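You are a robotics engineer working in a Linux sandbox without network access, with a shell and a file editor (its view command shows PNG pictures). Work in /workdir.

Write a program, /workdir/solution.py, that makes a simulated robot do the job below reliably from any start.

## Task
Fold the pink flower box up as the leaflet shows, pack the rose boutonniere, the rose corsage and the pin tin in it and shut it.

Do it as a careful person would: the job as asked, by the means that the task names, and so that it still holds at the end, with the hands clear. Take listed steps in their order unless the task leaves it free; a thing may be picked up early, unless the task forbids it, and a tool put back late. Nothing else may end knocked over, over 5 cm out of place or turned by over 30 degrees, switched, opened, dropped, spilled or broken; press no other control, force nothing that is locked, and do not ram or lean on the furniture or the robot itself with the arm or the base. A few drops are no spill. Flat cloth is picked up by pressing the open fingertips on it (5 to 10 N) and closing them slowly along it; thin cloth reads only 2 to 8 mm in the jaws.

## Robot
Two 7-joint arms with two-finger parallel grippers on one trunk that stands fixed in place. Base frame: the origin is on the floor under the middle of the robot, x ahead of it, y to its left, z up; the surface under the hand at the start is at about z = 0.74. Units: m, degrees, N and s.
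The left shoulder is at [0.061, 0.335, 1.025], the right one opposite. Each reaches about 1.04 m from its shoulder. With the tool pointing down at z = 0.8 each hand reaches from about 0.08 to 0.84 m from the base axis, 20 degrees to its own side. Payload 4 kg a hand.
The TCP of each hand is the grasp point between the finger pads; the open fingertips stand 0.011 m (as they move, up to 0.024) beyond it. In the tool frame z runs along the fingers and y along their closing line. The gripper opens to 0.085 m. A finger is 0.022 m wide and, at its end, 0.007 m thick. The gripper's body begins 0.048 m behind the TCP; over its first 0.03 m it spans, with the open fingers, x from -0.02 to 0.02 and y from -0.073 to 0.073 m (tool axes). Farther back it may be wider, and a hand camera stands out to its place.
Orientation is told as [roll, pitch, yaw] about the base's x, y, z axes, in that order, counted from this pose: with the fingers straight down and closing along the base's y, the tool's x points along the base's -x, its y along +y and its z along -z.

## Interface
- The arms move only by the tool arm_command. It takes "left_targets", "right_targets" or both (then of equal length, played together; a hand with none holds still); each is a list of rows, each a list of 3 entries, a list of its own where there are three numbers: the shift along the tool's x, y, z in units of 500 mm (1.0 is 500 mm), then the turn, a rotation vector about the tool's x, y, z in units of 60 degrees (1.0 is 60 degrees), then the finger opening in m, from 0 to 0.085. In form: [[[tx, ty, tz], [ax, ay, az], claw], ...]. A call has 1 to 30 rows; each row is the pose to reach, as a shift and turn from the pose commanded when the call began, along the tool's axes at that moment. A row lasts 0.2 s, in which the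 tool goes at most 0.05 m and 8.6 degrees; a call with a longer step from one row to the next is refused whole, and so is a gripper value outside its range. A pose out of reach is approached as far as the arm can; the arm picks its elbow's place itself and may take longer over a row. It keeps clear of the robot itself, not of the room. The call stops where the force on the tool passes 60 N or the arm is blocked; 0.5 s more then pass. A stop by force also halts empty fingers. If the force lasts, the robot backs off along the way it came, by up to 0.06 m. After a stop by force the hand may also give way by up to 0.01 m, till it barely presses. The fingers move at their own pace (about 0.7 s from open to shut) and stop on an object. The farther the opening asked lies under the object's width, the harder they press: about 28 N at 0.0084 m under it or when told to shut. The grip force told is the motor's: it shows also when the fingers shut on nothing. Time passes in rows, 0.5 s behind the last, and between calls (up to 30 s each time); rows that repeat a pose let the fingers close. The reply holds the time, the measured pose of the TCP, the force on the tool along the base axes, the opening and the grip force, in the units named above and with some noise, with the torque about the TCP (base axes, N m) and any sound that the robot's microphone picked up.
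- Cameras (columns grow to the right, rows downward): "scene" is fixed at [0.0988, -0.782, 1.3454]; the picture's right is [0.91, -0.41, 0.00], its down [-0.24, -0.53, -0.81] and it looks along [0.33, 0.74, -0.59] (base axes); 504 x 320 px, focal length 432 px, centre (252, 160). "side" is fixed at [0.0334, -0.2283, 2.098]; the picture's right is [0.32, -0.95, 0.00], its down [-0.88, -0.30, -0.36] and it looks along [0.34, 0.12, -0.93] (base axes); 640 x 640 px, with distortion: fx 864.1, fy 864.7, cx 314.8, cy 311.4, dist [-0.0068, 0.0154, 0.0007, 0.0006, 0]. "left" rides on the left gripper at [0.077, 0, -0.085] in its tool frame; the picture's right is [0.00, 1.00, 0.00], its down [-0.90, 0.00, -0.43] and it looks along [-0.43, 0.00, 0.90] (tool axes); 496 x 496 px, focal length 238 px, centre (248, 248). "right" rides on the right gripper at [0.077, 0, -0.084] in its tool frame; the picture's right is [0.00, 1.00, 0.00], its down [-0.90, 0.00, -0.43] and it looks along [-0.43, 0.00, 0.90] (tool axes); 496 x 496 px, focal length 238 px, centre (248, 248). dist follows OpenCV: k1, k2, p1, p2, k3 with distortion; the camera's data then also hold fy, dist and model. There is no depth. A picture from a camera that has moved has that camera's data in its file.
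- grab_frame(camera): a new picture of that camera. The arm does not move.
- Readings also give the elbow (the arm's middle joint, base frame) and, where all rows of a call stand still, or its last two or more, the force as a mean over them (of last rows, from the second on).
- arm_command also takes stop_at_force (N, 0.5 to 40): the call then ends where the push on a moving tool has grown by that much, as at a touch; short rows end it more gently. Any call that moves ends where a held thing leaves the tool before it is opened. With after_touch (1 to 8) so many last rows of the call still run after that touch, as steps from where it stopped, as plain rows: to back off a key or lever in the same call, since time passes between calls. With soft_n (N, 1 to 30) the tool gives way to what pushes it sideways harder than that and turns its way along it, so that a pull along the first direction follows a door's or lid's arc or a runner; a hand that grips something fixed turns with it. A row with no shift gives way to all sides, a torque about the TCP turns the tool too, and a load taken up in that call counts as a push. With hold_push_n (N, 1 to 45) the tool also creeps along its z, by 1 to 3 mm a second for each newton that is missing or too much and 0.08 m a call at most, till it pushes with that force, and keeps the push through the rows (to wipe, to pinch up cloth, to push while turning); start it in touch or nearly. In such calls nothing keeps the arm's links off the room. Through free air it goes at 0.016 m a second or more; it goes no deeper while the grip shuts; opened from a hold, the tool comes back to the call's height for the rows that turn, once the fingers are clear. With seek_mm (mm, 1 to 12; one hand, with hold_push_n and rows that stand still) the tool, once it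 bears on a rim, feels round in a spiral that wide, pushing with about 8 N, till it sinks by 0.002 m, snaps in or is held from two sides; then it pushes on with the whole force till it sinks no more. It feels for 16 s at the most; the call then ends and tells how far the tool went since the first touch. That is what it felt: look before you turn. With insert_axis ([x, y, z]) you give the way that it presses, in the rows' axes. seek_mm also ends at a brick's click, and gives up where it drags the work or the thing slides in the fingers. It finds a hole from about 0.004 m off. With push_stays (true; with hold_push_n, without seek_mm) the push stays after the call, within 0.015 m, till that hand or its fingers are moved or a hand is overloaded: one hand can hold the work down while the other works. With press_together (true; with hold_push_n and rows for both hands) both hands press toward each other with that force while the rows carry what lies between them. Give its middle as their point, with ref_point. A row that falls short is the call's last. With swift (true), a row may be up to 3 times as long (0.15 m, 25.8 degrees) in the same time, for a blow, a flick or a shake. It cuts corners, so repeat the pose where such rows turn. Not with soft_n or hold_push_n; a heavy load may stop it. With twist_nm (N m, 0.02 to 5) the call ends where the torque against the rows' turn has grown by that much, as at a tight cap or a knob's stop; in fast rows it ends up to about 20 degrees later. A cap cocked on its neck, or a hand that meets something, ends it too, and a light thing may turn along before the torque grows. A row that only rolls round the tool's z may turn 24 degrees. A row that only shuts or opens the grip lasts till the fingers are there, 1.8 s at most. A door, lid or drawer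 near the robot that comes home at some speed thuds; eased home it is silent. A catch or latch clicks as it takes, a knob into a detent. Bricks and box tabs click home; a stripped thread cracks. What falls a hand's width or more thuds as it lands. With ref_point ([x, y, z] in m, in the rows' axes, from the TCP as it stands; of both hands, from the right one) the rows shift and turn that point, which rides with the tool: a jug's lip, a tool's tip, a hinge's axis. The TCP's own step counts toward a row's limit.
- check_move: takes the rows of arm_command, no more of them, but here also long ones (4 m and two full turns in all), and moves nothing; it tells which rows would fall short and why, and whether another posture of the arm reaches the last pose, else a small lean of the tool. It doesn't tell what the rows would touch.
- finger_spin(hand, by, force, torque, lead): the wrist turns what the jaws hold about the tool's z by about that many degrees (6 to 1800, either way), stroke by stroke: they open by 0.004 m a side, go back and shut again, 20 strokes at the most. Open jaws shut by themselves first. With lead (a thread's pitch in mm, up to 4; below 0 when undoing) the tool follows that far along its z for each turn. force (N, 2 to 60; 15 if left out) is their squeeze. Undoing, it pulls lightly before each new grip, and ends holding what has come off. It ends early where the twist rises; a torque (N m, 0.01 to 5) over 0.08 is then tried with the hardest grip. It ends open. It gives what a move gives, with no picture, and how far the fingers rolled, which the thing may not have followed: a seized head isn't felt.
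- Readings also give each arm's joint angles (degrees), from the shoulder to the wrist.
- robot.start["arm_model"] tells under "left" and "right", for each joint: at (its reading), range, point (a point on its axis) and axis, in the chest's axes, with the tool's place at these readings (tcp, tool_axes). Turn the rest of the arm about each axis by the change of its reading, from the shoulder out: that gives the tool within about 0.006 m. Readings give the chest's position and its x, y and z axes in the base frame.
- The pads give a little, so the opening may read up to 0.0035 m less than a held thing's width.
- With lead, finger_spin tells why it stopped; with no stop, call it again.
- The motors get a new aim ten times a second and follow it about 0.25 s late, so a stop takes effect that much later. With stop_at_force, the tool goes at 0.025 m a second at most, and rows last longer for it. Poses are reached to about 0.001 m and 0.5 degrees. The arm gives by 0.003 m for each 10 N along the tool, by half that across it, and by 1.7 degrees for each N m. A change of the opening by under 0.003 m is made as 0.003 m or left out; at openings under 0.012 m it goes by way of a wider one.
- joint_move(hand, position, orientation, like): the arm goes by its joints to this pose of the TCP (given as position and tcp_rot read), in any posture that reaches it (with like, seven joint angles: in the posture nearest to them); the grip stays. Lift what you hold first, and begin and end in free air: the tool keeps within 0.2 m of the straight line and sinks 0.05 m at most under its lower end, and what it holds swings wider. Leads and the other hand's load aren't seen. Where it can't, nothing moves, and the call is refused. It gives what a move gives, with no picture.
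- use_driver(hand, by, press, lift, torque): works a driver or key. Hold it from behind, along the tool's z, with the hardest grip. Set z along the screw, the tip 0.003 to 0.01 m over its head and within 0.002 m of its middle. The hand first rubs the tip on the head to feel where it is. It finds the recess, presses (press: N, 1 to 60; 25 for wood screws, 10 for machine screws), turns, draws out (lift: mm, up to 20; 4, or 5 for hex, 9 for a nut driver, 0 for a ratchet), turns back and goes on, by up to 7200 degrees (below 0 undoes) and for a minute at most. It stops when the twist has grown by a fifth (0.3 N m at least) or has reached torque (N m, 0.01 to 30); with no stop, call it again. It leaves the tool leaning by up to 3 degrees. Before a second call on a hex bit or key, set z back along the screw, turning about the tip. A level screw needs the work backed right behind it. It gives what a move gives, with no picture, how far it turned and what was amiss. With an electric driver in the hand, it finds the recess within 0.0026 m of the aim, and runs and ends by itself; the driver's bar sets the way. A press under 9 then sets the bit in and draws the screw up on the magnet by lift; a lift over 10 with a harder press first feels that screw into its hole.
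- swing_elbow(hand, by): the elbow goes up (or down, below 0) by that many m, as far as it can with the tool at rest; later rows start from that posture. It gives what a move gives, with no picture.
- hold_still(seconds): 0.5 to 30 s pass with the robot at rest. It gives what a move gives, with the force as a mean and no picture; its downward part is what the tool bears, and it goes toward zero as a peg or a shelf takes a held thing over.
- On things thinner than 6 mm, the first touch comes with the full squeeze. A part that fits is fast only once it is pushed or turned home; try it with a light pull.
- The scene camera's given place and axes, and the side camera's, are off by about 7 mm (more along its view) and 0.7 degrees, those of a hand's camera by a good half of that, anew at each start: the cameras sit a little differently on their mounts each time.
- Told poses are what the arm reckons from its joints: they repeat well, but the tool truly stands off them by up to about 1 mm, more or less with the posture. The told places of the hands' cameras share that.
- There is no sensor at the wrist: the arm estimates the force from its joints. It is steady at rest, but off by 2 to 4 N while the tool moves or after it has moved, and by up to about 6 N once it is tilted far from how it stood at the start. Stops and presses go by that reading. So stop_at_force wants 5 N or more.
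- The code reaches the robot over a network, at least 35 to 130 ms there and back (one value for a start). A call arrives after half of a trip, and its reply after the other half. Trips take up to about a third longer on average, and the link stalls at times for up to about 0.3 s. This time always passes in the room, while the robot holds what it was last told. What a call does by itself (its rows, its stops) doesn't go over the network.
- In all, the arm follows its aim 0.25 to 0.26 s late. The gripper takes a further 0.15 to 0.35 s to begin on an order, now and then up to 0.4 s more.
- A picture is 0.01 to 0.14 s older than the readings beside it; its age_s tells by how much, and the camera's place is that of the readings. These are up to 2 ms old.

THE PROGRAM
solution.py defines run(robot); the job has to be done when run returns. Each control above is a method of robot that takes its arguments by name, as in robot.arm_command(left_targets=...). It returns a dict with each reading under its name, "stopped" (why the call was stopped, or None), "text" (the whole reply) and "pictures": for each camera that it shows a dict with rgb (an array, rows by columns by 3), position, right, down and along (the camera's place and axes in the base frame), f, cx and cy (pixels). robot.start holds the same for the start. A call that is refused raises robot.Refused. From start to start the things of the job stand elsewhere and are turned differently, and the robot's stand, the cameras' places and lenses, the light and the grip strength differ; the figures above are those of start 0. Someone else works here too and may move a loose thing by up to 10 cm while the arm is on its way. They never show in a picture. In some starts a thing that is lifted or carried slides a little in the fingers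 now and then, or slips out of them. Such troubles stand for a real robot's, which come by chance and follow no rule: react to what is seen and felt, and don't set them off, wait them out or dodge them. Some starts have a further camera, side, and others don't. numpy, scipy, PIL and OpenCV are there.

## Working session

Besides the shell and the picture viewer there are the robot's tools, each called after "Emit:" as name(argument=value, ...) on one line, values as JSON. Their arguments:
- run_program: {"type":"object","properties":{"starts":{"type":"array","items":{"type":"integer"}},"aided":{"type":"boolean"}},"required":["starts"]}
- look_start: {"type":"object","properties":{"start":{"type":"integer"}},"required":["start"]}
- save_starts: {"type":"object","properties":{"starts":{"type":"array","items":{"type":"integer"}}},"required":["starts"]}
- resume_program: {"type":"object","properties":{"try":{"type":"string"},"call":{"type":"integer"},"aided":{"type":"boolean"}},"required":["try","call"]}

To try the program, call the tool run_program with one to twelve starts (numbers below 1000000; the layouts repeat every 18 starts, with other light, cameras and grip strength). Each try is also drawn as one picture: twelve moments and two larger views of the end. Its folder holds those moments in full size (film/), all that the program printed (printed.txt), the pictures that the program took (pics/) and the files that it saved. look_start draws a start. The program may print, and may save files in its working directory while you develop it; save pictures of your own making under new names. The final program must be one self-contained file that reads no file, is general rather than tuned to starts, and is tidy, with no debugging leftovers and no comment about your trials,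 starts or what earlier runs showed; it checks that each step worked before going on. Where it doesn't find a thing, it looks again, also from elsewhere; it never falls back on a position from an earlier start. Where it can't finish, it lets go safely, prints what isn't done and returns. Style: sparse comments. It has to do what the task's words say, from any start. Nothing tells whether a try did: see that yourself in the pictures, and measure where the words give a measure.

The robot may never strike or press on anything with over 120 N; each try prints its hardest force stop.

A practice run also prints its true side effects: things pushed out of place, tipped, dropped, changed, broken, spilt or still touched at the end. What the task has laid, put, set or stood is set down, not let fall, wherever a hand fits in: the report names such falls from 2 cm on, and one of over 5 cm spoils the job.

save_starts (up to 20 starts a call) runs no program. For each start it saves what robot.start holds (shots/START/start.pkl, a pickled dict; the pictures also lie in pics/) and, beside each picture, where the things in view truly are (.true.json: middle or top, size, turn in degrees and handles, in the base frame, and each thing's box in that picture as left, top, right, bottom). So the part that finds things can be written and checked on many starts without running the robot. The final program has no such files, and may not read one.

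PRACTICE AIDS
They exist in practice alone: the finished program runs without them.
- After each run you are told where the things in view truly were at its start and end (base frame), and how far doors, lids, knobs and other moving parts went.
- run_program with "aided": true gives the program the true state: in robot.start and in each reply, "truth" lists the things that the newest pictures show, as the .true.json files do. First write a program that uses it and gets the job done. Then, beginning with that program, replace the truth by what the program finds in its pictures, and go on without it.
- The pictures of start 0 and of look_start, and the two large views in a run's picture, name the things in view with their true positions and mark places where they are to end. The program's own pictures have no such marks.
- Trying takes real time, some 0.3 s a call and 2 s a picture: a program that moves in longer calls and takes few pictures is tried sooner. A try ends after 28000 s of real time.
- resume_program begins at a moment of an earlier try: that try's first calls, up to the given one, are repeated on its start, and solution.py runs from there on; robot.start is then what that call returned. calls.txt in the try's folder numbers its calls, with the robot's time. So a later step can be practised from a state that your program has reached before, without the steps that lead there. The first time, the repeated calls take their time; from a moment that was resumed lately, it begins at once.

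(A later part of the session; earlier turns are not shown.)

Emit:
run_program(starts=[3,13,0,14,15,17], aided=true)

```text
start 3: the program ran to its end; ended at 883 s after 479 calls; force stops 0; side effects: boutonniere broken; picture: runs/068_start3/film.png
truly, at the start (base frame, m): pink flower box middle [0.612, -0.086, 0.741], turned 3.0 degrees; rose boutonniere middle [0.614, -0.345, 0.753], turned 2.0 degrees; pink flower box inside top [0.612, -0.084, 0.743], turned 3.0 degrees; rose corsage middle [0.554, 0.343, 0.755], turned -42.0 degrees; pin tin middle [0.463, -0.372, 0.75], turned -98.0 degrees; pink flower box left lid wing middle [0.496, 0.127, 0.741], turned to 0.0 degrees (shut 90.0, open 0.0); pink flower box lid middle [0.6, 0.13, 0.741], turned to 0.0 degrees (shut 90.0, open 0.0); pink flower box lid flap middle [0.595, 0.231, 0.741], turned to 0.0 degrees (shut 90.0, open 0.0); pink flower box left back ear middle [0.491, 0.015, 0.741], turned to 0.0 degrees (shut 90.0, open 0.0); pink flower box back wall middle [0.606, 0.025, 0.741], turned to -0.0 degrees (shut 90.0, open 0.0); pink flower box right lid wing middle [0.704, 0.139, 0.741], turned to 0.0 degrees (shut 90.0, open 0.0); pink flower box right back ear middle [0.722, 0.028, 0.741], turned to 0.0 degrees (shut 90.0, open 0.0); pink flower box left side middle [0.497, -0.092, 0.741], turned to -0.0 degrees (shut 90.0, open 0.0); pink flower box left front ear middle [0.503, -0.2, 0.741], turned to -0.0 degrees (shut 90.0, open 0.0); pink flower box inner wall middle [0.622, -0.261, 0.741], turned to -0.0 degrees (shut 90.0, open 0.0); pink flower box wall top middle [0.62, -0.229, 0.741], turned to -0.0 degrees (shut 90.0, open 0.0)
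truly, at the end (base frame, m): pink flower box middle [0.453, -0.06, 0.741], turned -1.0 degrees; rose boutonniere middle [0.469, -0.059, 0.756], turned -1.0 degrees; pink flower box inside top [0.453, -0.058, 0.743], turned -1.0 degrees; rose corsage middle [0.452, -0.098, 0.758], turned -177.0 degrees; pin tin middle [0.453, -0.01, 0.753], turned 55.0 degrees; pink flower box wall top middle [0.451, -0.138, 0.8], turned to 82.0 degrees (shut 90.0, open 0.0); pink flower box front wall middle [0.451, -0.142, 0.771], turned to 89.6 degrees (shut 90.0, open 0.0); pink flower box left front ear middle [0.394, -0.138, 0.771], turned to 89.6 degrees (shut 90.0, open 0.0); pink flower box lid flap middle [0.452, -0.13, 0.776], turned to 88.0 degrees (shut 90.0, open 0.0); pink flower box inner wall middle [0.452, -0.135, 0.772], turned to 97.2 degrees (shut 90.0, open 0.0); pink flower box back wall middle [0.454, 0.023, 0.771], turned to 87.8 degrees (shut 90.0, open 0.0); pink flower box left back ear middle [0.396, 0.019, 0.771], turned to 89.5 degrees (shut 90.0, open 0.0); pink flower box right front ear middle [0.509, -0.139, 0.771], turned to 89.6 degrees (shut 90.0, open 0.0); pink flower box right back ear middle [0.511, 0.018, 0.771], turned to 89.5 degrees (shut 90.0, open 0.0)
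truly, parts that move: pink flower box left lid wing turns from 90 (shut) to 0 (open) degrees: 0 at the start, 0 to 156.1 on the way, 91.7 at the end; pink flower box lid turns from 90 (shut) to 0 (open) degrees: 0 at the start, -0.3 to 91.8 on the way, 91.8 at the end; pink flower box lid flap turns from 90 (shut) to 0 (open) degrees: 0 at the start, 0 to 117.6 on the way, 88 at the end; pink flower box left back ear turns from 90 (shut) to 0 (open) degrees: 0 at the start, -73.7 to 143.9 on the way, 89.5 at the end; pink flower box back wall turns from 90 (shut) to 0 (open) degrees: -0 at the start, -0.1 to 90.4 on the way, 87.8 at the end; pink flower box right lid wing turns from 90 (shut) to 0 (open) degrees: 0 at the start, 0 to 154.7 on the way, 90.8 at the end; pink flower box right back ear turns from 90 (shut) to 0 (open) degrees: 0 at the start, -68.2 to 142.9 on the way, 89.5 at the end; pink flower box left side turns from 90 (shut) to 0 (open) degrees: -0 at the start, -0 to 159.7 on the way, 89.4 at the end
#384    items bout [18.  2. 16.] t3 cors [ 93. 403.  15.] t0 in [  18. -314.   10.] t0
#408    items bout [18.  2. 16.] t3 cors [  1. -37.  18.] t0 in [  18. -314.   10.] t0
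#421 Trouble in packing the pin tin: the pin tin isn't rightly in the jaws
#453    items bout [17.  2. 16.] t3 cors [  0. -38.  18.] t0 in [-1. 50. 13.] t0
#479    items bout [17. -1. 16.] t3 cors [  1. -41.  18.] t0 in [-0. 47. 13.] t0
#479 The box is folded, packed and shut.

start 13: the program ran to its end; ended at 835 s after 474 calls; force stops 0; side effects: boutonniere broken; picture: runs/068_start13/film.png
truly, at the start (base frame, m): pink flower box middle [0.437, -0.073, 0.741], turned 8.0 degrees; rose boutonniere middle [0.556, -0.389, 0.753], turned -29.0 degrees; pink flower box inside top [0.436, -0.071, 0.743], turned 8.0 degrees; rose corsage middle [0.459, 0.35, 0.755], turned -93.0 degrees; pin tin middle [0.297, -0.38, 0.75], turned 111.0 degrees; pink flower box right back ear middle [0.536, 0.05, 0.741], turned to 0.0 degrees (shut 90.0, open 0.0); pink flower box right lid wing middle [0.509, 0.16, 0.741], turned to 0.0 degrees (shut 90.0, open 0.0); pink flower box back wall middle [0.421, 0.037, 0.741], turned to -0.0 degrees (shut 90.0, open 0.0); pink flower box right side middle [0.551, -0.056, 0.741], turned to -0.0 degrees (shut 90.0, open 0.0); pink flower box lid middle [0.406, 0.142, 0.741], turned to 0.0 degrees (shut 90.0, open 0.0); pink flower box inner wall middle [0.461, -0.246, 0.741], turned to -0.0 degrees (shut 90.0, open 0.0); pink flower box lid flap middle [0.392, 0.241, 0.741], turned to 0.0 degrees (shut 90.0, open 0.0); pink flower box wall top middle [0.457, -0.214, 0.741], turned to -0.0 degrees (shut 90.0, open 0.0); pink flower box left back ear middle [0.307, 0.018, 0.741], turned to 0.0 degrees (shut 90.0, open 0.0); pink flower box left lid wing middle [0.302, 0.13, 0.741], turned to 0.0 degrees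 (shut 90.0, open 0.0); pink flower box right front ear middle [0.566, -0.163, 0.741], turned to -0.0 degrees (shut 90.0, open 0.0)
truly, at the end (base frame, m): pink flower box middle [0.433, -0.066, 0.741], turned 8.0 degrees; rose boutonniere middle [0.452, -0.063, 0.756], turned 8.0 degrees; pink flower box inside top [0.432, -0.065, 0.743], turned 8.0 degrees; rose corsage middle [0.438, -0.104, 0.758], turned -169.0 degrees; pin tin middle [0.427, -0.016, 0.753], turned -129.0 degrees; pink flower box wall top middle [0.443, -0.144, 0.8], turned to 82.6 degrees (shut 90.0, open 0.0); pink flower box left front ear middle [0.386, -0.151, 0.771], turned to 89.6 degrees (shut 90.0, open 0.0); pink flower box front wall middle [0.443, -0.147, 0.771], turned to 89.6 degrees (shut 90.0, open 0.0); pink flower box back wall middle [0.422, 0.016, 0.771], turned to 87.8 degrees (shut 90.0, open 0.0); pink flower box lid flap middle [0.442, -0.136, 0.776], turned to 88.0 degrees (shut 90.0, open 0.0); pink flower box inner wall middle [0.442, -0.14, 0.772], turned to 96.7 degrees (shut 90.0, open 0.0); pink flower box right back ear middle [0.479, 0.019, 0.771], turned to 89.5 degrees (shut 90.0, open 0.0); pink flower box left back ear middle [0.365, 0.004, 0.771], turned to 89.5 degrees (shut 90.0, open 0.0); pink flower box right front ear middle [0.5, -0.136, 0.771], turned to 89.6 degrees (shut 90.0, open 0.0); pink flower box lid middle [0.432, -0.059, 0.8], turned to 91.8 degrees (shut 90.0, open 0.0)
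truly, parts that move: pink flower box right back ear turns from 90 (shut) to 0 (open) degrees: 0 at the start, -68.3 to 144.6 on the way, 89.5 at the end; pink flower box right lid wing turns from 90 (shut) to 0 (open) degrees: 0 at the start, 0 to 157.6 on the way, 92.7 at the end; pink flower box back wall turns from 90 (shut) to 0 (open) degrees: -0 at the start, -0.1 to 90.4 on the way, 87.8 at the end; pink flower box right side turns from 90 (shut) to 0 (open) degrees: -0 at the start, -0 to 158 on the way, 89.4 at the end; pink flower box lid turns from 90 (shut) to 0 (open) degrees: 0 at the start, -0.3 to 91.8 on the way, 91.8 at the end; pink flower box inner wall turns from 90 (shut) to 0 (open) degrees: -0 at the start, -0 to 99.5 on the way, 96.7 at the end; pink flower box lid flap turns from 90 (shut) to 0 (open) degrees: 0 at the start, 0 to 118.1 on the way, 88 at the end; pink flower box wall top turns from 90 (shut) to 0 (open) degrees: -0 at the start, -0 to 98.1 on the way, 82.6 at the end
#346 Trouble in packing the rose boutonniere: the rose boutonniere isn't where it was
#397    items bout [19.  1. 16.] t3 cors [ 79. 408.  15.] t0 in [-175. -296.   10.] t0
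#421    items bout [19.  1. 16.] t3 cors [ -0. -37.  18.] t0 in [-175. -296.   10.] t0
#449    items bout [18.  1. 16.] t3 cors [ -1. -36.  18.] t0 in [ 0. 51. 13.] t0
#474    items bout [21. -2. 16.] t3 cors [  2. -40.  18.] t0 in [ 2. 48. 13.] t0
#474 The box is folded, packed and shut.

start 0: the program ran to its end; ended at 844 s after 471 calls; force stops 0; side effects: none; picture: runs/068_start0/film.png
truly, at the start (base frame, m): pink flower box middle [0.463, -0.114, 0.741], turned -14.0 degrees; rose boutonniere middle [0.449, -0.391, 0.753], turned 7.0 degrees; pink flower box inside top [0.464, -0.113, 0.743], turned -14.0 degrees; rose corsage middle [0.588, 0.284, 0.755], turned 21.0 degrees; pin tin middle [0.357, -0.377, 0.75], turned -62.0 degrees; pink flower box left lid wing middle [0.414, 0.124, 0.741], turned to 0.0 degrees (shut 90.0, open 0.0); pink flower box lid middle [0.515, 0.096, 0.741], turned to 0.0 degrees (shut 90.0, open 0.0); pink flower box left back ear middle [0.377, 0.018, 0.741], turned to 0.0 degrees (shut 90.0, open 0.0); pink flower box back wall middle [0.49, -0.007, 0.741], turned to -0.0 degrees (shut 90.0, open 0.0); pink flower box lid flap middle [0.539, 0.194, 0.741], turned to 0.0 degrees (shut 90.0, open 0.0); pink flower box right lid wing middle [0.617, 0.074, 0.741], turned to 0.0 degrees (shut 90.0, open 0.0); pink flower box inner wall middle [0.421, -0.284, 0.741], turned to -0.0 degrees (shut 90.0, open 0.0); pink flower box wall top middle [0.429, -0.253, 0.741], turned to -0.0 degrees (shut 90.0, open 0.0); pink flower box right back ear middle [0.601, -0.037, 0.741], turned to 0.0 degrees (shut 90.0, open 0.0); pink flower box front wall middle [0.437, -0.222, 0.741], turned to -0.0 degrees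 (shut 90.0, open 0.0); pink flower box left side middle [0.351, -0.086, 0.741], turned to -0.0 degrees (shut 90.0, open 0.0)
truly, at the end (base frame, m): pink flower box middle [0.451, -0.066, 0.741], turned 0.0 degrees; rose boutonniere middle [0.468, -0.065, 0.756], turned 0.0 degrees; pink flower box inside top [0.451, -0.064, 0.743], turned 0.0 degrees; rose corsage middle [0.449, -0.105, 0.758], turned 4.0 degrees; pin tin middle [0.45, -0.016, 0.753], turned 87.0 degrees; pink flower box wall top middle [0.452, -0.144, 0.8], turned to 81.6 degrees (shut 90.0, open 0.0); pink flower box front wall middle [0.452, -0.147, 0.771], turned to 89.6 degrees (shut 90.0, open 0.0); pink flower box left front ear middle [0.394, -0.144, 0.771], turned to 89.6 degrees (shut 90.0, open 0.0); pink flower box lid flap middle [0.452, -0.136, 0.776], turned to 88.0 degrees (shut 90.0, open 0.0); pink flower box inner wall middle [0.452, -0.14, 0.772], turned to 97.6 degrees (shut 90.0, open 0.0); pink flower box back wall middle [0.451, 0.017, 0.771], turned to 87.8 degrees (shut 90.0, open 0.0); pink flower box left back ear middle [0.394, 0.013, 0.771], turned to 89.5 degrees (shut 90.0, open 0.0); pink flower box right front ear middle [0.509, -0.144, 0.771], turned to 89.6 degrees (shut 90.0, open 0.0); pink flower box right back ear middle [0.509, 0.013, 0.771], turned to 89.5 degrees (shut 90.0, open 0.0)
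truly, parts that move: pink flower box left lid wing turns from 90 (shut) to 0 (open) degrees: 0 at the start, 0 to 157.3 on the way, 92.5 at the end; pink flower box lid turns from 90 (shut) to 0 (open) degrees: 0 at the start, -0.2 to 91.8 on the way, 91.8 at the end; pink flower box left back ear turns from 90 (shut) to 0 (open) degrees: 0 at the start, -74.2 to 144.4 on the way, 89.5 at the end; pink flower box back wall turns from 90 (shut) to 0 (open) degrees: -0 at the start, -0.1 to 90.4 on the way, 87.8 at the end; pink flower box lid flap turns from 90 (shut) to 0 (open) degrees: 0 at the start, 0 to 118.4 on the way, 88 at the end; pink flower box right lid wing turns from 90 (shut) to 0 (open) degrees: 0 at the start, 0 to 156.3 on the way, 91.9 at the end; pink flower box inner wall turns from 90 (shut) to 0 (open) degrees: -0 at the start, -0 to 109.3 on the way, 97.6 at the end; pink flower box wall top turns from 90 (shut) to 0 (open) degrees: -0 at the start, -0 to 96.9 on the way, 81.6 at the end
#361 Trouble in packing the rose boutonniere: stopped in row 2 (right hand): the held thing left the tool; the commanded pose is now th
#392    items bout [17.  1. 16.] t3 cors [138. 347.  15.] t0 in [ -92. -315.   10.] t0
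#417    items bout [17.  1. 16.] t3 cors [ -1. -39.  18.] t0 in [ -92. -315.   10.] t0
#445    items bout [18.  1. 16.] t3 cors [ -0. -38.  18.] t0 in [ 0. 50. 13.] t0
#471    items bout [18. -3. 16.] t3 cors [ -1. -43.  18.] t0 in [ 0. 46. 13.] t0
#471 The box is folded, packed and shut.

start 14: the program ran to its end; ended at 842 s after 440 calls; force stops 0; side effects: none; picture: runs/068_start14/film.png
truly, at the start (base frame, m): pink flower box middle [0.579, -0.064, 0.741], turned 23.0 degrees; rose boutonniere middle [0.45, -0.332, 0.753], turned -33.0 degrees; pink flower box inside top [0.578, -0.063, 0.743], turned 23.0 degrees; rose corsage middle [0.554, 0.435, 0.755], turned 76.0 degrees; pin tin middle [0.627, -0.435, 0.75], turned -116.0 degrees; pink flower box back wall middle [0.534, 0.037, 0.741], turned to -0.0 degrees (shut 90.0, open 0.0); pink flower box lid middle [0.493, 0.134, 0.741], turned to 0.0 degrees (shut 90.0, open 0.0); pink flower box right back ear middle [0.642, 0.08, 0.741], turned to 0.0 degrees (shut 90.0, open 0.0); pink flower box right lid wing middle [0.587, 0.179, 0.741], turned to 0.0 degrees (shut 90.0, open 0.0); pink flower box left back ear middle [0.43, -0.011, 0.741], turned to 0.0 degrees (shut 90.0, open 0.0); pink flower box left lid wing middle [0.395, 0.096, 0.741], turned to 0.0 degrees (shut 90.0, open 0.0); pink flower box lid flap middle [0.452, 0.227, 0.741], turned to 0.0 degrees (shut 90.0, open 0.0); pink flower box left front ear middle [0.515, -0.209, 0.741], turned to -0.0 degrees (shut 90.0, open 0.0); pink flower box right side middle [0.685, -0.018, 0.741], turned to -0.0 degrees (shut 90.0, open 0.0); pink flower box left side middle [0.472, -0.11, 0.741], turned to -0.0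 degrees (shut 90.0, open 0.0); pink flower box wall top middle [0.635, -0.196, 0.741], turned to -0.0 degrees (shut 90.0, open 0.0)
truly, at the end (base frame, m): pink flower box middle [0.453, -0.061, 0.741], turned -1.0 degrees; rose boutonniere middle [0.469, -0.058, 0.756], turned -1.0 degrees; pink flower box inside top [0.453, -0.059, 0.743], turned -1.0 degrees; rose corsage middle [0.451, -0.098, 0.758], turned 4.0 degrees; pin tin middle [0.453, -0.01, 0.753], turned 5.0 degrees; pink flower box wall top middle [0.451, -0.139, 0.8], turned to 81.3 degrees (shut 90.0, open 0.0); pink flower box front wall middle [0.451, -0.143, 0.771], turned to 89.6 degrees (shut 90.0, open 0.0); pink flower box lid flap middle [0.451, -0.131, 0.776], turned to 88.0 degrees (shut 90.0, open 0.0); pink flower box left front ear middle [0.394, -0.138, 0.771], turned to 89.6 degrees (shut 90.0, open 0.0); pink flower box inner wall middle [0.451, -0.135, 0.772], turned to 97.9 degrees (shut 90.0, open 0.0); pink flower box back wall middle [0.454, 0.022, 0.771], turned to 87.8 degrees (shut 90.0, open 0.0); pink flower box left back ear middle [0.397, 0.019, 0.771], turned to 89.5 degrees (shut 90.0, open 0.0); pink flower box right front ear middle [0.509, -0.14, 0.771], turned to 89.6 degrees (shut 90.0, open 0.0); pink flower box right back ear middle [0.512, 0.017, 0.771], turned to 89.5 degrees (shut 90.0, open 0.0)
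truly, parts that move: pink flower box back wall turns from 90 (shut) to 0 (open) degrees: -0 at the start, -0 to 90.4 on the way, 87.8 at the end; pink flower box lid turns from 90 (shut) to 0 (open) degrees: 0 at the start, -0.3 to 91.8 on the way, 91.8 at the end; pink flower box right back ear turns from 90 (shut) to 0 (open) degrees: 0 at the start, -68.3 to 144.9 on the way, 89.5 at the end; pink flower box right lid wing turns from 90 (shut) to 0 (open) degrees: 0 at the start, 0 to 155.3 on the way, 91.3 at the end; pink flower box left back ear turns from 90 (shut) to 0 (open) degrees: 0 at the start, -74 to 143.6 on the way, 89.5 at the end; pink flower box left lid wing turns from 90 (shut) to 0 (open) degrees: 0 at the start, 0 to 157.7 on the way, 92.5 at the end; pink flower box lid flap turns from 90 (shut) to 0 (open) degrees: 0 at the start, 0 to 118.7 on the way, 88 at the end; pink flower box left front ear turns from 90 (shut) to 0 (open) degrees: -0 at the start, -74 to 143.9 on the way, 89.6 at the end
#365    items bout [16.  2. 16.] t3 cors [ 90. 496.  15.] t0 in [ 185. -372.   10.] t0
#389    items bout [16.  2. 16.] t3 cors [  0. -38.  18.] t0 in [ 184. -372.   10.] t0
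#414    items bout [16.  2. 16.] t3 cors [  0. -38.  18.] t0 in [-1. 51. 13.] t0
#440    items bout [17.  1. 16.] t3 cors [ -0. -39.  18.] t0 in [-0. 49. 13.] t0
#440 The box is folded, packed and shut.

start 15: the program ran to its end; ended at 815 s after 454 calls; force stops 0; side effects: none; picture: runs/068_start15/film.png
truly, at the start (base frame, m): pink flower box middle [0.567, -0.056, 0.741], turned 18.0 degrees; rose boutonniere middle [0.558, -0.303, 0.753], turned -5.0 degrees; pink flower box inside top [0.567, -0.054, 0.743], turned 18.0 degrees; rose corsage middle [0.78, 0.219, 0.755], turned 145.0 degrees; pin tin middle [0.452, -0.349, 0.75], turned 57.0 degrees; pink flower box lid middle [0.499, 0.15, 0.741], turned to 0.0 degrees (shut 90.0, open 0.0); pink flower box right lid wing middle [0.598, 0.185, 0.741], turned to 0.0 degrees (shut 90.0, open 0.0); pink flower box lid flap middle [0.468, 0.245, 0.741], turned to 0.0 degrees (shut 90.0, open 0.0); pink flower box back wall middle [0.532, 0.049, 0.741], turned to -0.0 degrees (shut 90.0, open 0.0); pink flower box left lid wing middle [0.399, 0.12, 0.741], turned to 0.0 degrees (shut 90.0, open 0.0); pink flower box right back ear middle [0.643, 0.082, 0.741], turned to 0.0 degrees (shut 90.0, open 0.0); pink flower box left back ear middle [0.424, 0.01, 0.741], turned to 0.0 degrees (shut 90.0, open 0.0); pink flower box left front ear middle [0.491, -0.194, 0.741], turned to -0.0 degrees (shut 90.0, open 0.0); pink flower box inner wall middle [0.622, -0.222, 0.741], turned to -0.0 degrees (shut 90.0, open 0.0); pink flower box wall top middle [0.612, -0.192, 0.741], turned to -0.0 degrees (shut 90.0, open 0.0); pink flower box right side middle [0.677, -0.02, 0.741], turned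 to -0.0 degrees (shut 90.0, open 0.0)
truly, at the end (base frame, m): pink flower box middle [0.455, -0.058, 0.741], turned -1.0 degrees; rose boutonniere middle [0.473, -0.057, 0.756], turned -1.0 degrees; pink flower box inside top [0.455, -0.057, 0.743], turned -1.0 degrees; rose corsage middle [0.453, -0.095, 0.758], turned 4.0 degrees; pin tin middle [0.456, -0.009, 0.753], turned 177.0 degrees; pink flower box wall top middle [0.453, -0.137, 0.8], turned to 81.5 degrees (shut 90.0, open 0.0); pink flower box front wall middle [0.453, -0.14, 0.771], turned to 89.6 degrees (shut 90.0, open 0.0); pink flower box back wall middle [0.456, 0.024, 0.771], turned to 87.8 degrees (shut 90.0, open 0.0); pink flower box left back ear middle [0.399, 0.021, 0.771], turned to 89.5 degrees (shut 90.0, open 0.0); pink flower box left front ear middle [0.396, -0.136, 0.771], turned to 89.6 degrees (shut 90.0, open 0.0); pink flower box lid flap middle [0.453, -0.129, 0.776], turned to 88.0 degrees (shut 90.0, open 0.0); pink flower box inner wall middle [0.453, -0.133, 0.772], turned to 97.7 degrees (shut 90.0, open 0.0); pink flower box right front ear middle [0.511, -0.138, 0.771], turned to 89.6 degrees (shut 90.0, open 0.0); pink flower box right back ear middle [0.514, 0.019, 0.771], turned to 89.5 degrees (shut 90.0, open 0.0); pink flower box lid middle [0.455, -0.051, 0.8], turned to 91.8 degrees (shut 90.0, open 0.0)
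truly, parts that move: pink flower box lid turns from 90 (shut) to 0 (open) degrees: 0 at the start, -0.3 to 91.8 on the way, 91.8 at the end; pink flower box right lid wing turns from 90 (shut) to 0 (open) degrees: 0 at the start, 0 to 156.8 on the way, 92 at the end; pink flower box lid flap turns from 90 (shut) to 0 (open) degrees: 0 at the start, 0 to 116.2 on the way, 88 at the end; pink flower box back wall turns from 90 (shut) to 0 (open) degrees: -0 at the start, -0 to 90.4 on the way, 87.8 at the end; pink flower box left lid wing turns from 90 (shut) to 0 (open) degrees: 0 at the start, 0 to 157.7 on the way, 92.7 at the end; pink flower box right back ear turns from 90 (shut) to 0 (open) degrees: 0 at the start, -68 to 144.6 on the way, 89.5 at the end; pink flower box left back ear turns from 90 (shut) to 0 (open) degrees: 0 at the start, -74.1 to 146.4 on the way, 89.5 at the end; pink flower box left front ear turns from 90 (shut) to 0 (open) degrees: -0 at the start, -74.2 to 142.4 on the way, 89.6 at the end
#380    items bout [17.  3. 16.] t3 cors [318. 285.  15.] t0 in [   5. -291.   10.] t0
#405    items bout [17.  3. 16.] t3 cors [ -1. -36.  18.] t0 in [   5. -292.   10.] t0
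#429    items bout [17.  2. 16.] t3 cors [ -1. -36.  18.] t0 in [-0. 50. 13.] t0
#454    items bout [18.  0. 16.] t3 cors [ -1. -38.  18.] t0 in [ 0. 48. 13.] t0
#454 The box is folded, packed and shut.

start 17: the program ran to its end; ended at 861 s after 460 calls; force stops 0; side effects: none; picture: runs/068_start17/film.png
truly, at the start (base frame, m): pink flower box middle [0.61, 0.078, 0.741], turned -174.0 degrees; rose boutonniere middle [0.724, -0.297, 0.753], turned -3.0 degrees; pink flower box inside top [0.61, 0.077, 0.743], turned -174.0 degrees; rose corsage middle [0.718, 0.47, 0.755], turned -47.0 degrees; pin tin middle [0.8, -0.382, 0.75], turned 141.0 degrees; pink flower box right lid wing middle [0.528, -0.151, 0.741], turned to 0.0 degrees (shut 90.0, open 0.0); pink flower box lid middle [0.632, -0.137, 0.741], turned to 0.0 degrees (shut 90.0, open 0.0); pink flower box lid flap middle [0.642, -0.237, 0.741], turned to 0.0 degrees (shut 90.0, open 0.0); pink flower box right back ear middle [0.506, -0.041, 0.741], turned to 0.0 degrees (shut 90.0, open 0.0); pink flower box back wall middle [0.621, -0.032, 0.741], turned to -0.0 degrees (shut 90.0, open 0.0); pink flower box right front ear middle [0.484, 0.174, 0.741], turned to -0.0 degrees (shut 90.0, open 0.0); pink flower box left lid wing middle [0.736, -0.13, 0.741], turned to 0.0 degrees (shut 90.0, open 0.0); pink flower box right side middle [0.495, 0.066, 0.741], turned to -0.0 degrees (shut 90.0, open 0.0); pink flower box front wall middle [0.598, 0.189, 0.741], turned to -0.0 degrees (shut 90.0, open 0.0); pink flower box wall top middle [0.595, 0.221, 0.741], turned to -0.0 degrees (shut 90.0, open 0.0); pink flower box inner wall middle [0.592, 0.252, 0.741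], turned to -0.0 degrees (shut 90.0, open 0.0)
truly, at the end (base frame, m): pink flower box middle [0.503, 0.063, 0.741], turned -179.0 degrees; rose boutonniere middle [0.52, 0.063, 0.756], turned 2.0 degrees; pink flower box inside top [0.503, 0.061, 0.743], turned -179.0 degrees; rose corsage middle [0.502, 0.101, 0.758], turned -171.0 degrees; pin tin middle [0.503, 0.015, 0.753], turned -68.0 degrees; pink flower box wall top middle [0.501, 0.141, 0.8], turned to 81.2 degrees (shut 90.0, open 0.0); pink flower box right front ear middle [0.444, 0.14, 0.771], turned to 89.6 degrees (shut 90.0, open 0.0); pink flower box right back ear middle [0.448, -0.017, 0.771], turned to 89.5 degrees (shut 90.0, open 0.0); pink flower box front wall middle [0.501, 0.145, 0.771], turned to 89.6 degrees (shut 90.0, open 0.0); pink flower box back wall middle [0.505, -0.02, 0.771], turned to 87.8 degrees (shut 90.0, open 0.0); pink flower box lid flap middle [0.501, 0.133, 0.776], turned to 88.0 degrees (shut 90.0, open 0.0); pink flower box inner wall middle [0.501, 0.138, 0.772], turned to 98.0 degrees (shut 90.0, open 0.0); pink flower box left front ear middle [0.558, 0.143, 0.771], turned to 89.6 degrees (shut 90.0, open 0.0); pink flower box left back ear middle [0.562, -0.014, 0.771], turned to 89.5 degrees (shut 90.0, open 0.0)
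truly, parts that move: pink flower box right lid wing turns from 90 (shut) to 0 (open) degrees: 0 at the start, 0 to 155.7 on the way, 91.7 at the end; pink flower box lid turns from 90 (shut) to 0 (open) degrees: 0 at the start, -0.3 to 91.8 on the way, 91.8 at the end; pink flower box lid flap turns from 90 (shut) to 0 (open) degrees: 0 at the start, 0 to 119.6 on the way, 88 at the end; pink flower box right back ear turns from 90 (shut) to 0 (open) degrees: 0 at the start, -74.1 to 144.9 on the way, 89.5 at the end; pink flower box back wall turns from 90 (shut) to 0 (open) degrees: -0 at the start, -0 to 90.4 on the way, 87.8 at the end; pink flower box right front ear turns from 90 (shut) to 0 (open) degrees: -0 at the start, -74.1 to 144.2 on the way, 89.6 at the end; pink flower box left lid wing turns from 90 (shut) to 0 (open) degrees: 0 at the start, 0 to 156.7 on the way, 92.3 at the end; pink flower box right side turns from 90 (shut) to 0 (open) degrees: -0 at the start, -0.1 to 159.8 on the way, 89.7 at the end
#385    items bout [17.  1. 16.] t3 cors [ 229. -401.   15.] t0 in [284. 453.  10.] t0
#410    items bout [17.  1. 16.] t3 cors [  0. -37.  18.] t1 in [284. 453.  10.] t0
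#435    items bout [17.  1. 16.] t3 cors [  0. -37.  18.] t1 in [-1. 48. 13.] t0
#460    items bout [18. -1. 16.] t3 cors [  2. -39.  18.] t1 in [-0. 47. 13.] t0
#460 The box is folded, packed and shut.
```

```bash
cd /workdir; ls; wc -l src/*; cat dev/gt.py; cat src/10_core.py
```

```text
build.sh
dev
old
pics
runs
shots
solution.py
src
start0
  312 src/10_core.py
  253 src/20_see.py
   63 src/25_plan.py
  202 src/30_bench.py
  455 src/40_fold.py
 1285 total
exec(open('/workdir/dev/off.py').read())
import sys
t=tape(sys.argv[1]); h=sys.argv[2]; last=None
for n in range(int(sys.argv[3])-1,int(sys.argv[4])+1):
    name,kw,r=t['log'][n-1]
    if last is not None and kw.get(h+'_targets'): print('#%d rows%d cmd%.1f %.1fs gap%.1f f%.1f'%(n,len(kw[h+'_targets']),kw[h+'_targets'][-1][2]*1000,r['t']-last,r[h+'_finger_gap']*1000,r[h+'_grasp_force']),(r['stopped'] or '')[8:17], end=' | ')
    last=r['t']
print()
"""Folds the pink mailer box as its leaflet shows, packs the flowers and the pin tin, and shuts it."""
import math
import re
from collections import namedtuple
from contextlib import suppress
from functools import partial

import cv2
import numpy as np
from scipy.optimize import least_squares
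from scipy.spatial.transform import Rotation as Rot

HANDS = ("left", "right")
DOWN = np.diag([-1.0, 1.0, -1.0])
AHEAD, ALONG, UP = np.eye(3)
OPEN = 0.085
TABLE = 0.74
FOLDED, STRETCHED = 0.268, 0.715  # the usable distances from shoulder to wrist
WRIST = 0.31  # from wrist to TCP

# The blank's measures and the fingertip's thickness, in mm.
CARD = 3.0
HALF_X, HALF_Y = 86.5, 81.6
WALL, WING, FLAP = 58.4, 51.0, 49.0
EAR_Y, LID_Y, FLAP_Y, WING_X = 78.3, 139.8, 292.7, 82.1
FINGER = 7.0

# How a thing looks from above: pink or pale, at which height, its area and its spread, and the least area of leaves round it.
Look = namedtuple("Look", "pink height area spread leaves")
# An item's looks (as it is laid out, and tumbled), how the jaws take it (turn: from across it) and its row in the tray; in mm.
# A rose is crushed by jaws that are asked to shut much farther than its width, and also by jaws that hunt just under it.
Item = namedtuple("Item", "name looks round from_tail turn width approach closings grip_at row")
ITEMS = (Item("rose boutonniere", (Look(False, 9, (600, 1900), (3.5, 9.8), 0), Look(False, 9, (250, 900), (3, 9.8), 0)),
              False, 20, 0, 11.5, 36, np.arange(30.9, 5, -3.2), 1, 2),
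         Item("rose corsage", (Look(True, 20, (800, 2500), (5, 12), 0), Look(False, 26, (900, 2200), (8, 13), 200)),
              False, 0, 90, 50.6, 72, (43.5,), 10.5, -38),
         Item("pin tin", (Look(False, 12, (1500, 3600), (11, 15), 0),),
              True, 0, 90, 50, 72, (44,), 5, 48))
STANDING = 56  # a boutonniere that looks shorter stands on its head


class Trouble(Exception):
    pass


class OutOfReach(Trouble):
    pass


def sin(deg):
    return math.sin(math.radians(deg))


def cos(deg):
    return math.cos(math.radians(deg))


def wrap(deg):
    return (deg + 180) % 360 - 180


def bearing(v):
    return math.degrees(math.atan2(v[1], v[0]))


def unit(v):
    v = np.asarray(v, float)
    return v / np.linalg.norm(v)


def rot(axis, deg):
    return Rot.from_rotvec(unit(axis) * math.radians(deg)).as_matrix()


def from_rpy(rpy):
    return Rot.from_euler("xyz", rpy, degrees=True).as_matrix() @ DOWN


def to_rpy(R):
    return Rot.from_matrix(R @ DOWN).as_euler("xyz", degrees=True)


def aim(along, camera):
    """Tool axes with the fingers pointing along one direction and the camera standing out toward another."""
    z = unit(along)
    x = unit(camera - z * (z @ camera))
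    return np.column_stack([x, np.cross(z, x), z])


def tip_length(gap):
    """How far the fingertips stand beyond the TCP."""
    return math.sqrt(0.05715 ** 2 - (gap / 2 - 0.0052) ** 2) - 0.0328


def clearance(p, R, gap, points):
    """How far a gripper that is open by so many mm, and its camera, keep from these points, in mm."""
    x, y, z = ((points - p) @ R * 1000).T
    h = tip_length(gap / 1000) * 1000 - z
    wide = np.interp(h, (0, 30, 45, 58, 88), np.maximum(gap / 2 + np.array([FINGER, 14, 32, 35, 33]), (0, 0, 0, 0, 62)))
    thick = np.interp(h, (0, 40, 45, 75, 85), (11, 13, 20, 20, 45))
    return min(np.max([abs(y) - wide, abs(x) - thick, -h], 0).min(), np.max([abs(y) - 25, abs(x - 70) - 30, 80 - h], 0).min())


def other(hand):
    return HANDS[hand == "left"]


class Chain:
    """An arm's kinematics, from the model that the robot tells."""

    def __init__(self, start, hand):
        model = start["arm_model"][hand]
        C, c = np.array(start["chest axes"]).T, np.array(start["chest position"])
        self.at = np.array(model["at"], float)
        self.limit = np.array(model["range"], float)
        self.point = np.array(model["point"]) @ C.T + c
        self.axis = np.array([unit(C @ a) for a in model["axis"]])
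        self.tcp = C @ np.array(model["tcp"]) + c
        self.R = from_rpy(start[hand + "_tcp_rot"])
        self.side = 1 if hand == "left" else -1
        self.shoulder = self.point[1]

    def forward(self, q):
        turns = Rot.from_rotvec(self.axis * np.radians(q - self.at)[:, None]).as_matrix()
        R, t = np.eye(3), np.zeros(3)
        points, axes = np.empty((7, 3)), np.empty((7, 3))
        for i in range(7):
            points[i], axes[i] = R @ self.point[i] + t, R @ self.axis[i]
            t = t + R @ (self.point[i] - turns[i] @ self.point[i])
            R = R @ turns[i]
        return R @ self.tcp + t, R @ self.R, points, axes

    def solve(self, p, R, seed, swivel=0.0):
        q = np.array(seed, float)
        for _ in range(60):
            fp, fR, points, axes = self.forward(q)
            e = np.r_[p - fp, 0.3 * Rot.from_matrix(R @ fR.T).as_rotvec()]
            J = np.vstack([np.cross(axes, fp - points).T, 0.3 * axes.T])
            inverse = J.T @ np.linalg.inv(J @ J.T + 1e-4 * np.eye(6))
            d = inverse @ e + (np.eye(7) - inverse @ J)[:, 2] * math.radians(swivel - q[2]) * 0.5
            if np.linalg.norm(e) < 3e-4 and np.abs(d).max() < 3e-3:
                break
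            q += np.degrees(d * min(1, 0.5 / np.abs(d).max()))
        return q, float(np.linalg.norm(e))

    def wrist(self, p, R):
        return p - WRIST * R[:, 2] - self.shoulder

    def strain(self, p, R):
        """How far a pose lies beyond the arm's reach, or (below 0) too near its shoulder."""
        extent = np.linalg.norm(self.wrist(p, R))
        return extent - np.clip(extent, FOLDED, STRETCHED)

    def roll(self, p, R):
        """How far the camera is turned from pointing away from the shoulder; the last joint ends near 180."""
        return wrap(bearing(R[:, 0]) - bearing(self.wrist(p, R)))

    def within(self, p, R):
        """The nearest place at the same height that is in reach."""
        for _ in range(3):
            p = p - self.strain(p, R) * unit(self.wrist(p, R) * (1, 1, 0))
        return p

    def posture(self, p, R):
        """Elbow-up joint angles for a pose, or None."""
        for swivel in (0, -25, 25):
            for roll in (90, -90):
                q, e = self.solve(p, R, [-self.side * bearing(self.wrist(p, R)), 25, swivel, 85, 0, 70, roll], swivel)
                q = wrap(q)
                if e < 2e-3 and np.all(q > self.limit[:, 0] + 3) and np.all(q < self.limit[:, 1] - 3):
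                    return q
        return None


class Arms:
    """Moves both hands through poses (position, axes, opening) given in the base frame."""

    def __init__(self, robot):
        self.robot = robot
        self.last = robot.start
        self.chain = {h: Chain(robot.start, h) for h in HANDS}
        self.cmd = {h: self.pose(h) for h in HANDS}
        self.claw = {h: min(OPEN, self.gap(h)) for h in HANDS}
        self.clicks = 0
        self.carrier = None

    def pose(self, hand):
        return np.array(self.last[hand + "_position"], float), from_rpy(self.last[hand + "_tcp_rot"])

    def gap(self, hand):
        return self.last[hand + "_finger_gap"]

    def squeeze(self, hand):
        return self.last[hand + "_grasp_force"]

    def carries(self):
        return self.carrier and self.squeeze(self.carrier) > 0.8

    def force(self, hand):
        return np.array(self.last[hand + "_wrist_force"], float)

    def joints(self, hand):
        return np.array(self.last[hand + "_joint angles"], float)

    def twisted(self, hand):
        """Whether the wrist has flipped over or a joint is near its end."""
        q, (low, high) = self.joints(hand), self.chain[hand].limit.T
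        return q[5] < 0 or np.minimum(q - low, high - q).min() < 3

    def _steps(self, hand, way, step, turn):
        (p, R), claw, poses = self.cmd[hand], self.claw[hand], []
        for q, S, c in way:
            spin = Rot.from_matrix(R.T @ S).as_rotvec()
            n = max(1, math.ceil(max(np.linalg.norm(q - p) / step, math.degrees(np.linalg.norm(spin)) / turn) - 1e-6))
            poses += [(p + (q - p) * k, R @ Rot.from_rotvec(spin * k).as_matrix(), claw + (c - claw) * k)
                      for k in np.arange(1, n + 1) / n]
            p, R, claw = q, S, c
        return poses

    def _rows(self, hand, poses):
        p, R = self.cmd[hand]
        return [[(R.T @ (q - p) / 0.5).tolist(), (Rot.from_matrix(R.T @ S).as_rotvec() / math.radians(60)).tolist(),
                 float(np.clip(c, 0, OPEN))] for q, S, c in poses]

    def move(self, ways, step=0.03, turn=7.0, rest=0, touch=False, **options):
        """Any stop raises Trouble, but for the touch that is asked for and for card that springs from the fingers."""
        paths = {h: self._steps(h, way, step, turn) for h, way in ways.items()}
        n = max(map(len, paths.values())) + rest
        for path in paths.values():
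            path += [path[-1]] * (n - len(path))
        done = 0
        while done < n:
            end = done + (n - done) // math.ceil((n - done) / 30)
            self.last = self.robot.arm_command(**{h + "_targets": self._rows(h, path[done:end]) for h, path in paths.items()}, **options)
            self.clicks += self.last["text"].count("click")
            for h, path in paths.items():
                q, S, self.claw[h] = path[end - 1]
                self.cmd[h] = q, S
            stop = self.last["stopped"]
            if not stop and "out of reach" in self.last["text"]:
                self.cmd.update({h: self.pose(h) for h in paths})
                raise OutOfReach("a place is out of reach")
            if stop:
                aims, self.cmd = self.cmd, {h: self.pose(h) for h in HANDS}
                if touch and "force on the tool changed" in stop:
                    return
                if "held thing" not in stop or self.carrier and not self.carries():
                    raise Trouble(stop)
                # A stop slackens both hands, so the one that presses the card down has to be aimed anew.
                paths = {h: paths.get(h) or [(*aims[h], self.claw[h])] * n for h in HANDS}
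                end = min(done + int(re.search(r"row (\d+)", stop)[1]), n - 1)
            done = end

    def travel(self, hand, p, R):
        """Goes round the shoulder to a pose, rolling the wrist the way that its range allows."""
        chain, ends, tilts = self.chain[hand], [], []
        for q, S in (self.cmd[hand], (p, R)):
            wrist = chain.wrist(q, S)
            ends.append([np.linalg.norm(wrist[:2]), bearing(wrist), q[2], chain.roll(q, S)])
            tilts.append(rot(UP, -bearing(S[:, 0])) @ S)
        change, tilt = np.subtract(ends[1], ends[0]), Rot.from_matrix(tilts[0].T @ tilts[1]).as_rotvec()
        rows = max(np.linalg.norm(p - self.cmd[hand][0]) / 0.035, abs(change[1] + change[3]) / 7, 1)
        way = []
        for k in np.linspace(0, 1, math.ceil(rows) + 1)[1:]:
            radius, side, z, roll = ends[0] + change * k
            S = rot(UP, side + roll) @ tilts[0] @ Rot.from_rotvec(tilt * k).as_matrix()
            x, y, _ = chain.shoulder + radius * np.array([cos(side), sin(side), 0]) + WRIST * S[:, 2]
            way.append((np.array([x, y, z]), S, self.claw[hand]))
        self.move({hand: way}, step=0.045, turn=8.4, rest=1)

    def lift(self, hand, z):
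        p, R = self.cmd[hand]
        self.move({hand: [(self.chain[hand].within(np.array([p[0], p[1], z]), R), R, self.claw[hand])]})

    def shift(self, hand, by, step=0.03, rest=0):
        p, R = self.cmd[hand]
        self.move({hand: [(p + by, R, self.claw[hand])]}, step, rest=rest)

    def grip(self, hand, gap):
        self.claw[hand] = gap
        self.move({hand: [(*self.cmd[hand], gap)]}, rest=5)

    def swing(self, hand, p, R):
        """Goes to a pose in free air by the joints, into an elbow-up posture."""
        like = self.chain[hand].posture(p, R)
        if like is None:
            raise OutOfReach("a place is out of reach")
        self.last = self.robot.joint_move(hand=hand, position=p.tolist(), orientation=to_rpy(R).tolist(), like=like.tolist())
        self.cmd[hand] = self.pose(hand) if self.last["stopped"] else (p, R)


class Frame:
    """The box's axes, in mm: origin under the middle of its floor, Y toward the lid, X across, away from the robot."""

    def __init__(self, origin, heading):
        self.origin = np.array(origin, float)
        self.heading = wrap(heading)
        Y = np.array([cos(heading), sin(heading), 0.0])
        self.M = np.column_stack([np.cross(Y, UP) * np.sign(Y[1]), Y, UP])

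    def point(self, P):
        return self.origin + np.asarray(P, float) @ self.M.T / 1000

    def local(self, p):
        return (np.asarray(p, float) - self.origin) @ self.M * 1000

    def pose(self, tip, along, camera, gap=0.0):
        R = aim(self.M @ along, self.M @ camera)
        return self.point(tip) - R[:, 2] * tip_length(gap), R, gap

    def toward(self, goal, slide, turn):
        return Frame(self.origin + (goal.origin - self.origin) * slide, self.heading + wrap(goal.heading - self.heading) * turn)
```

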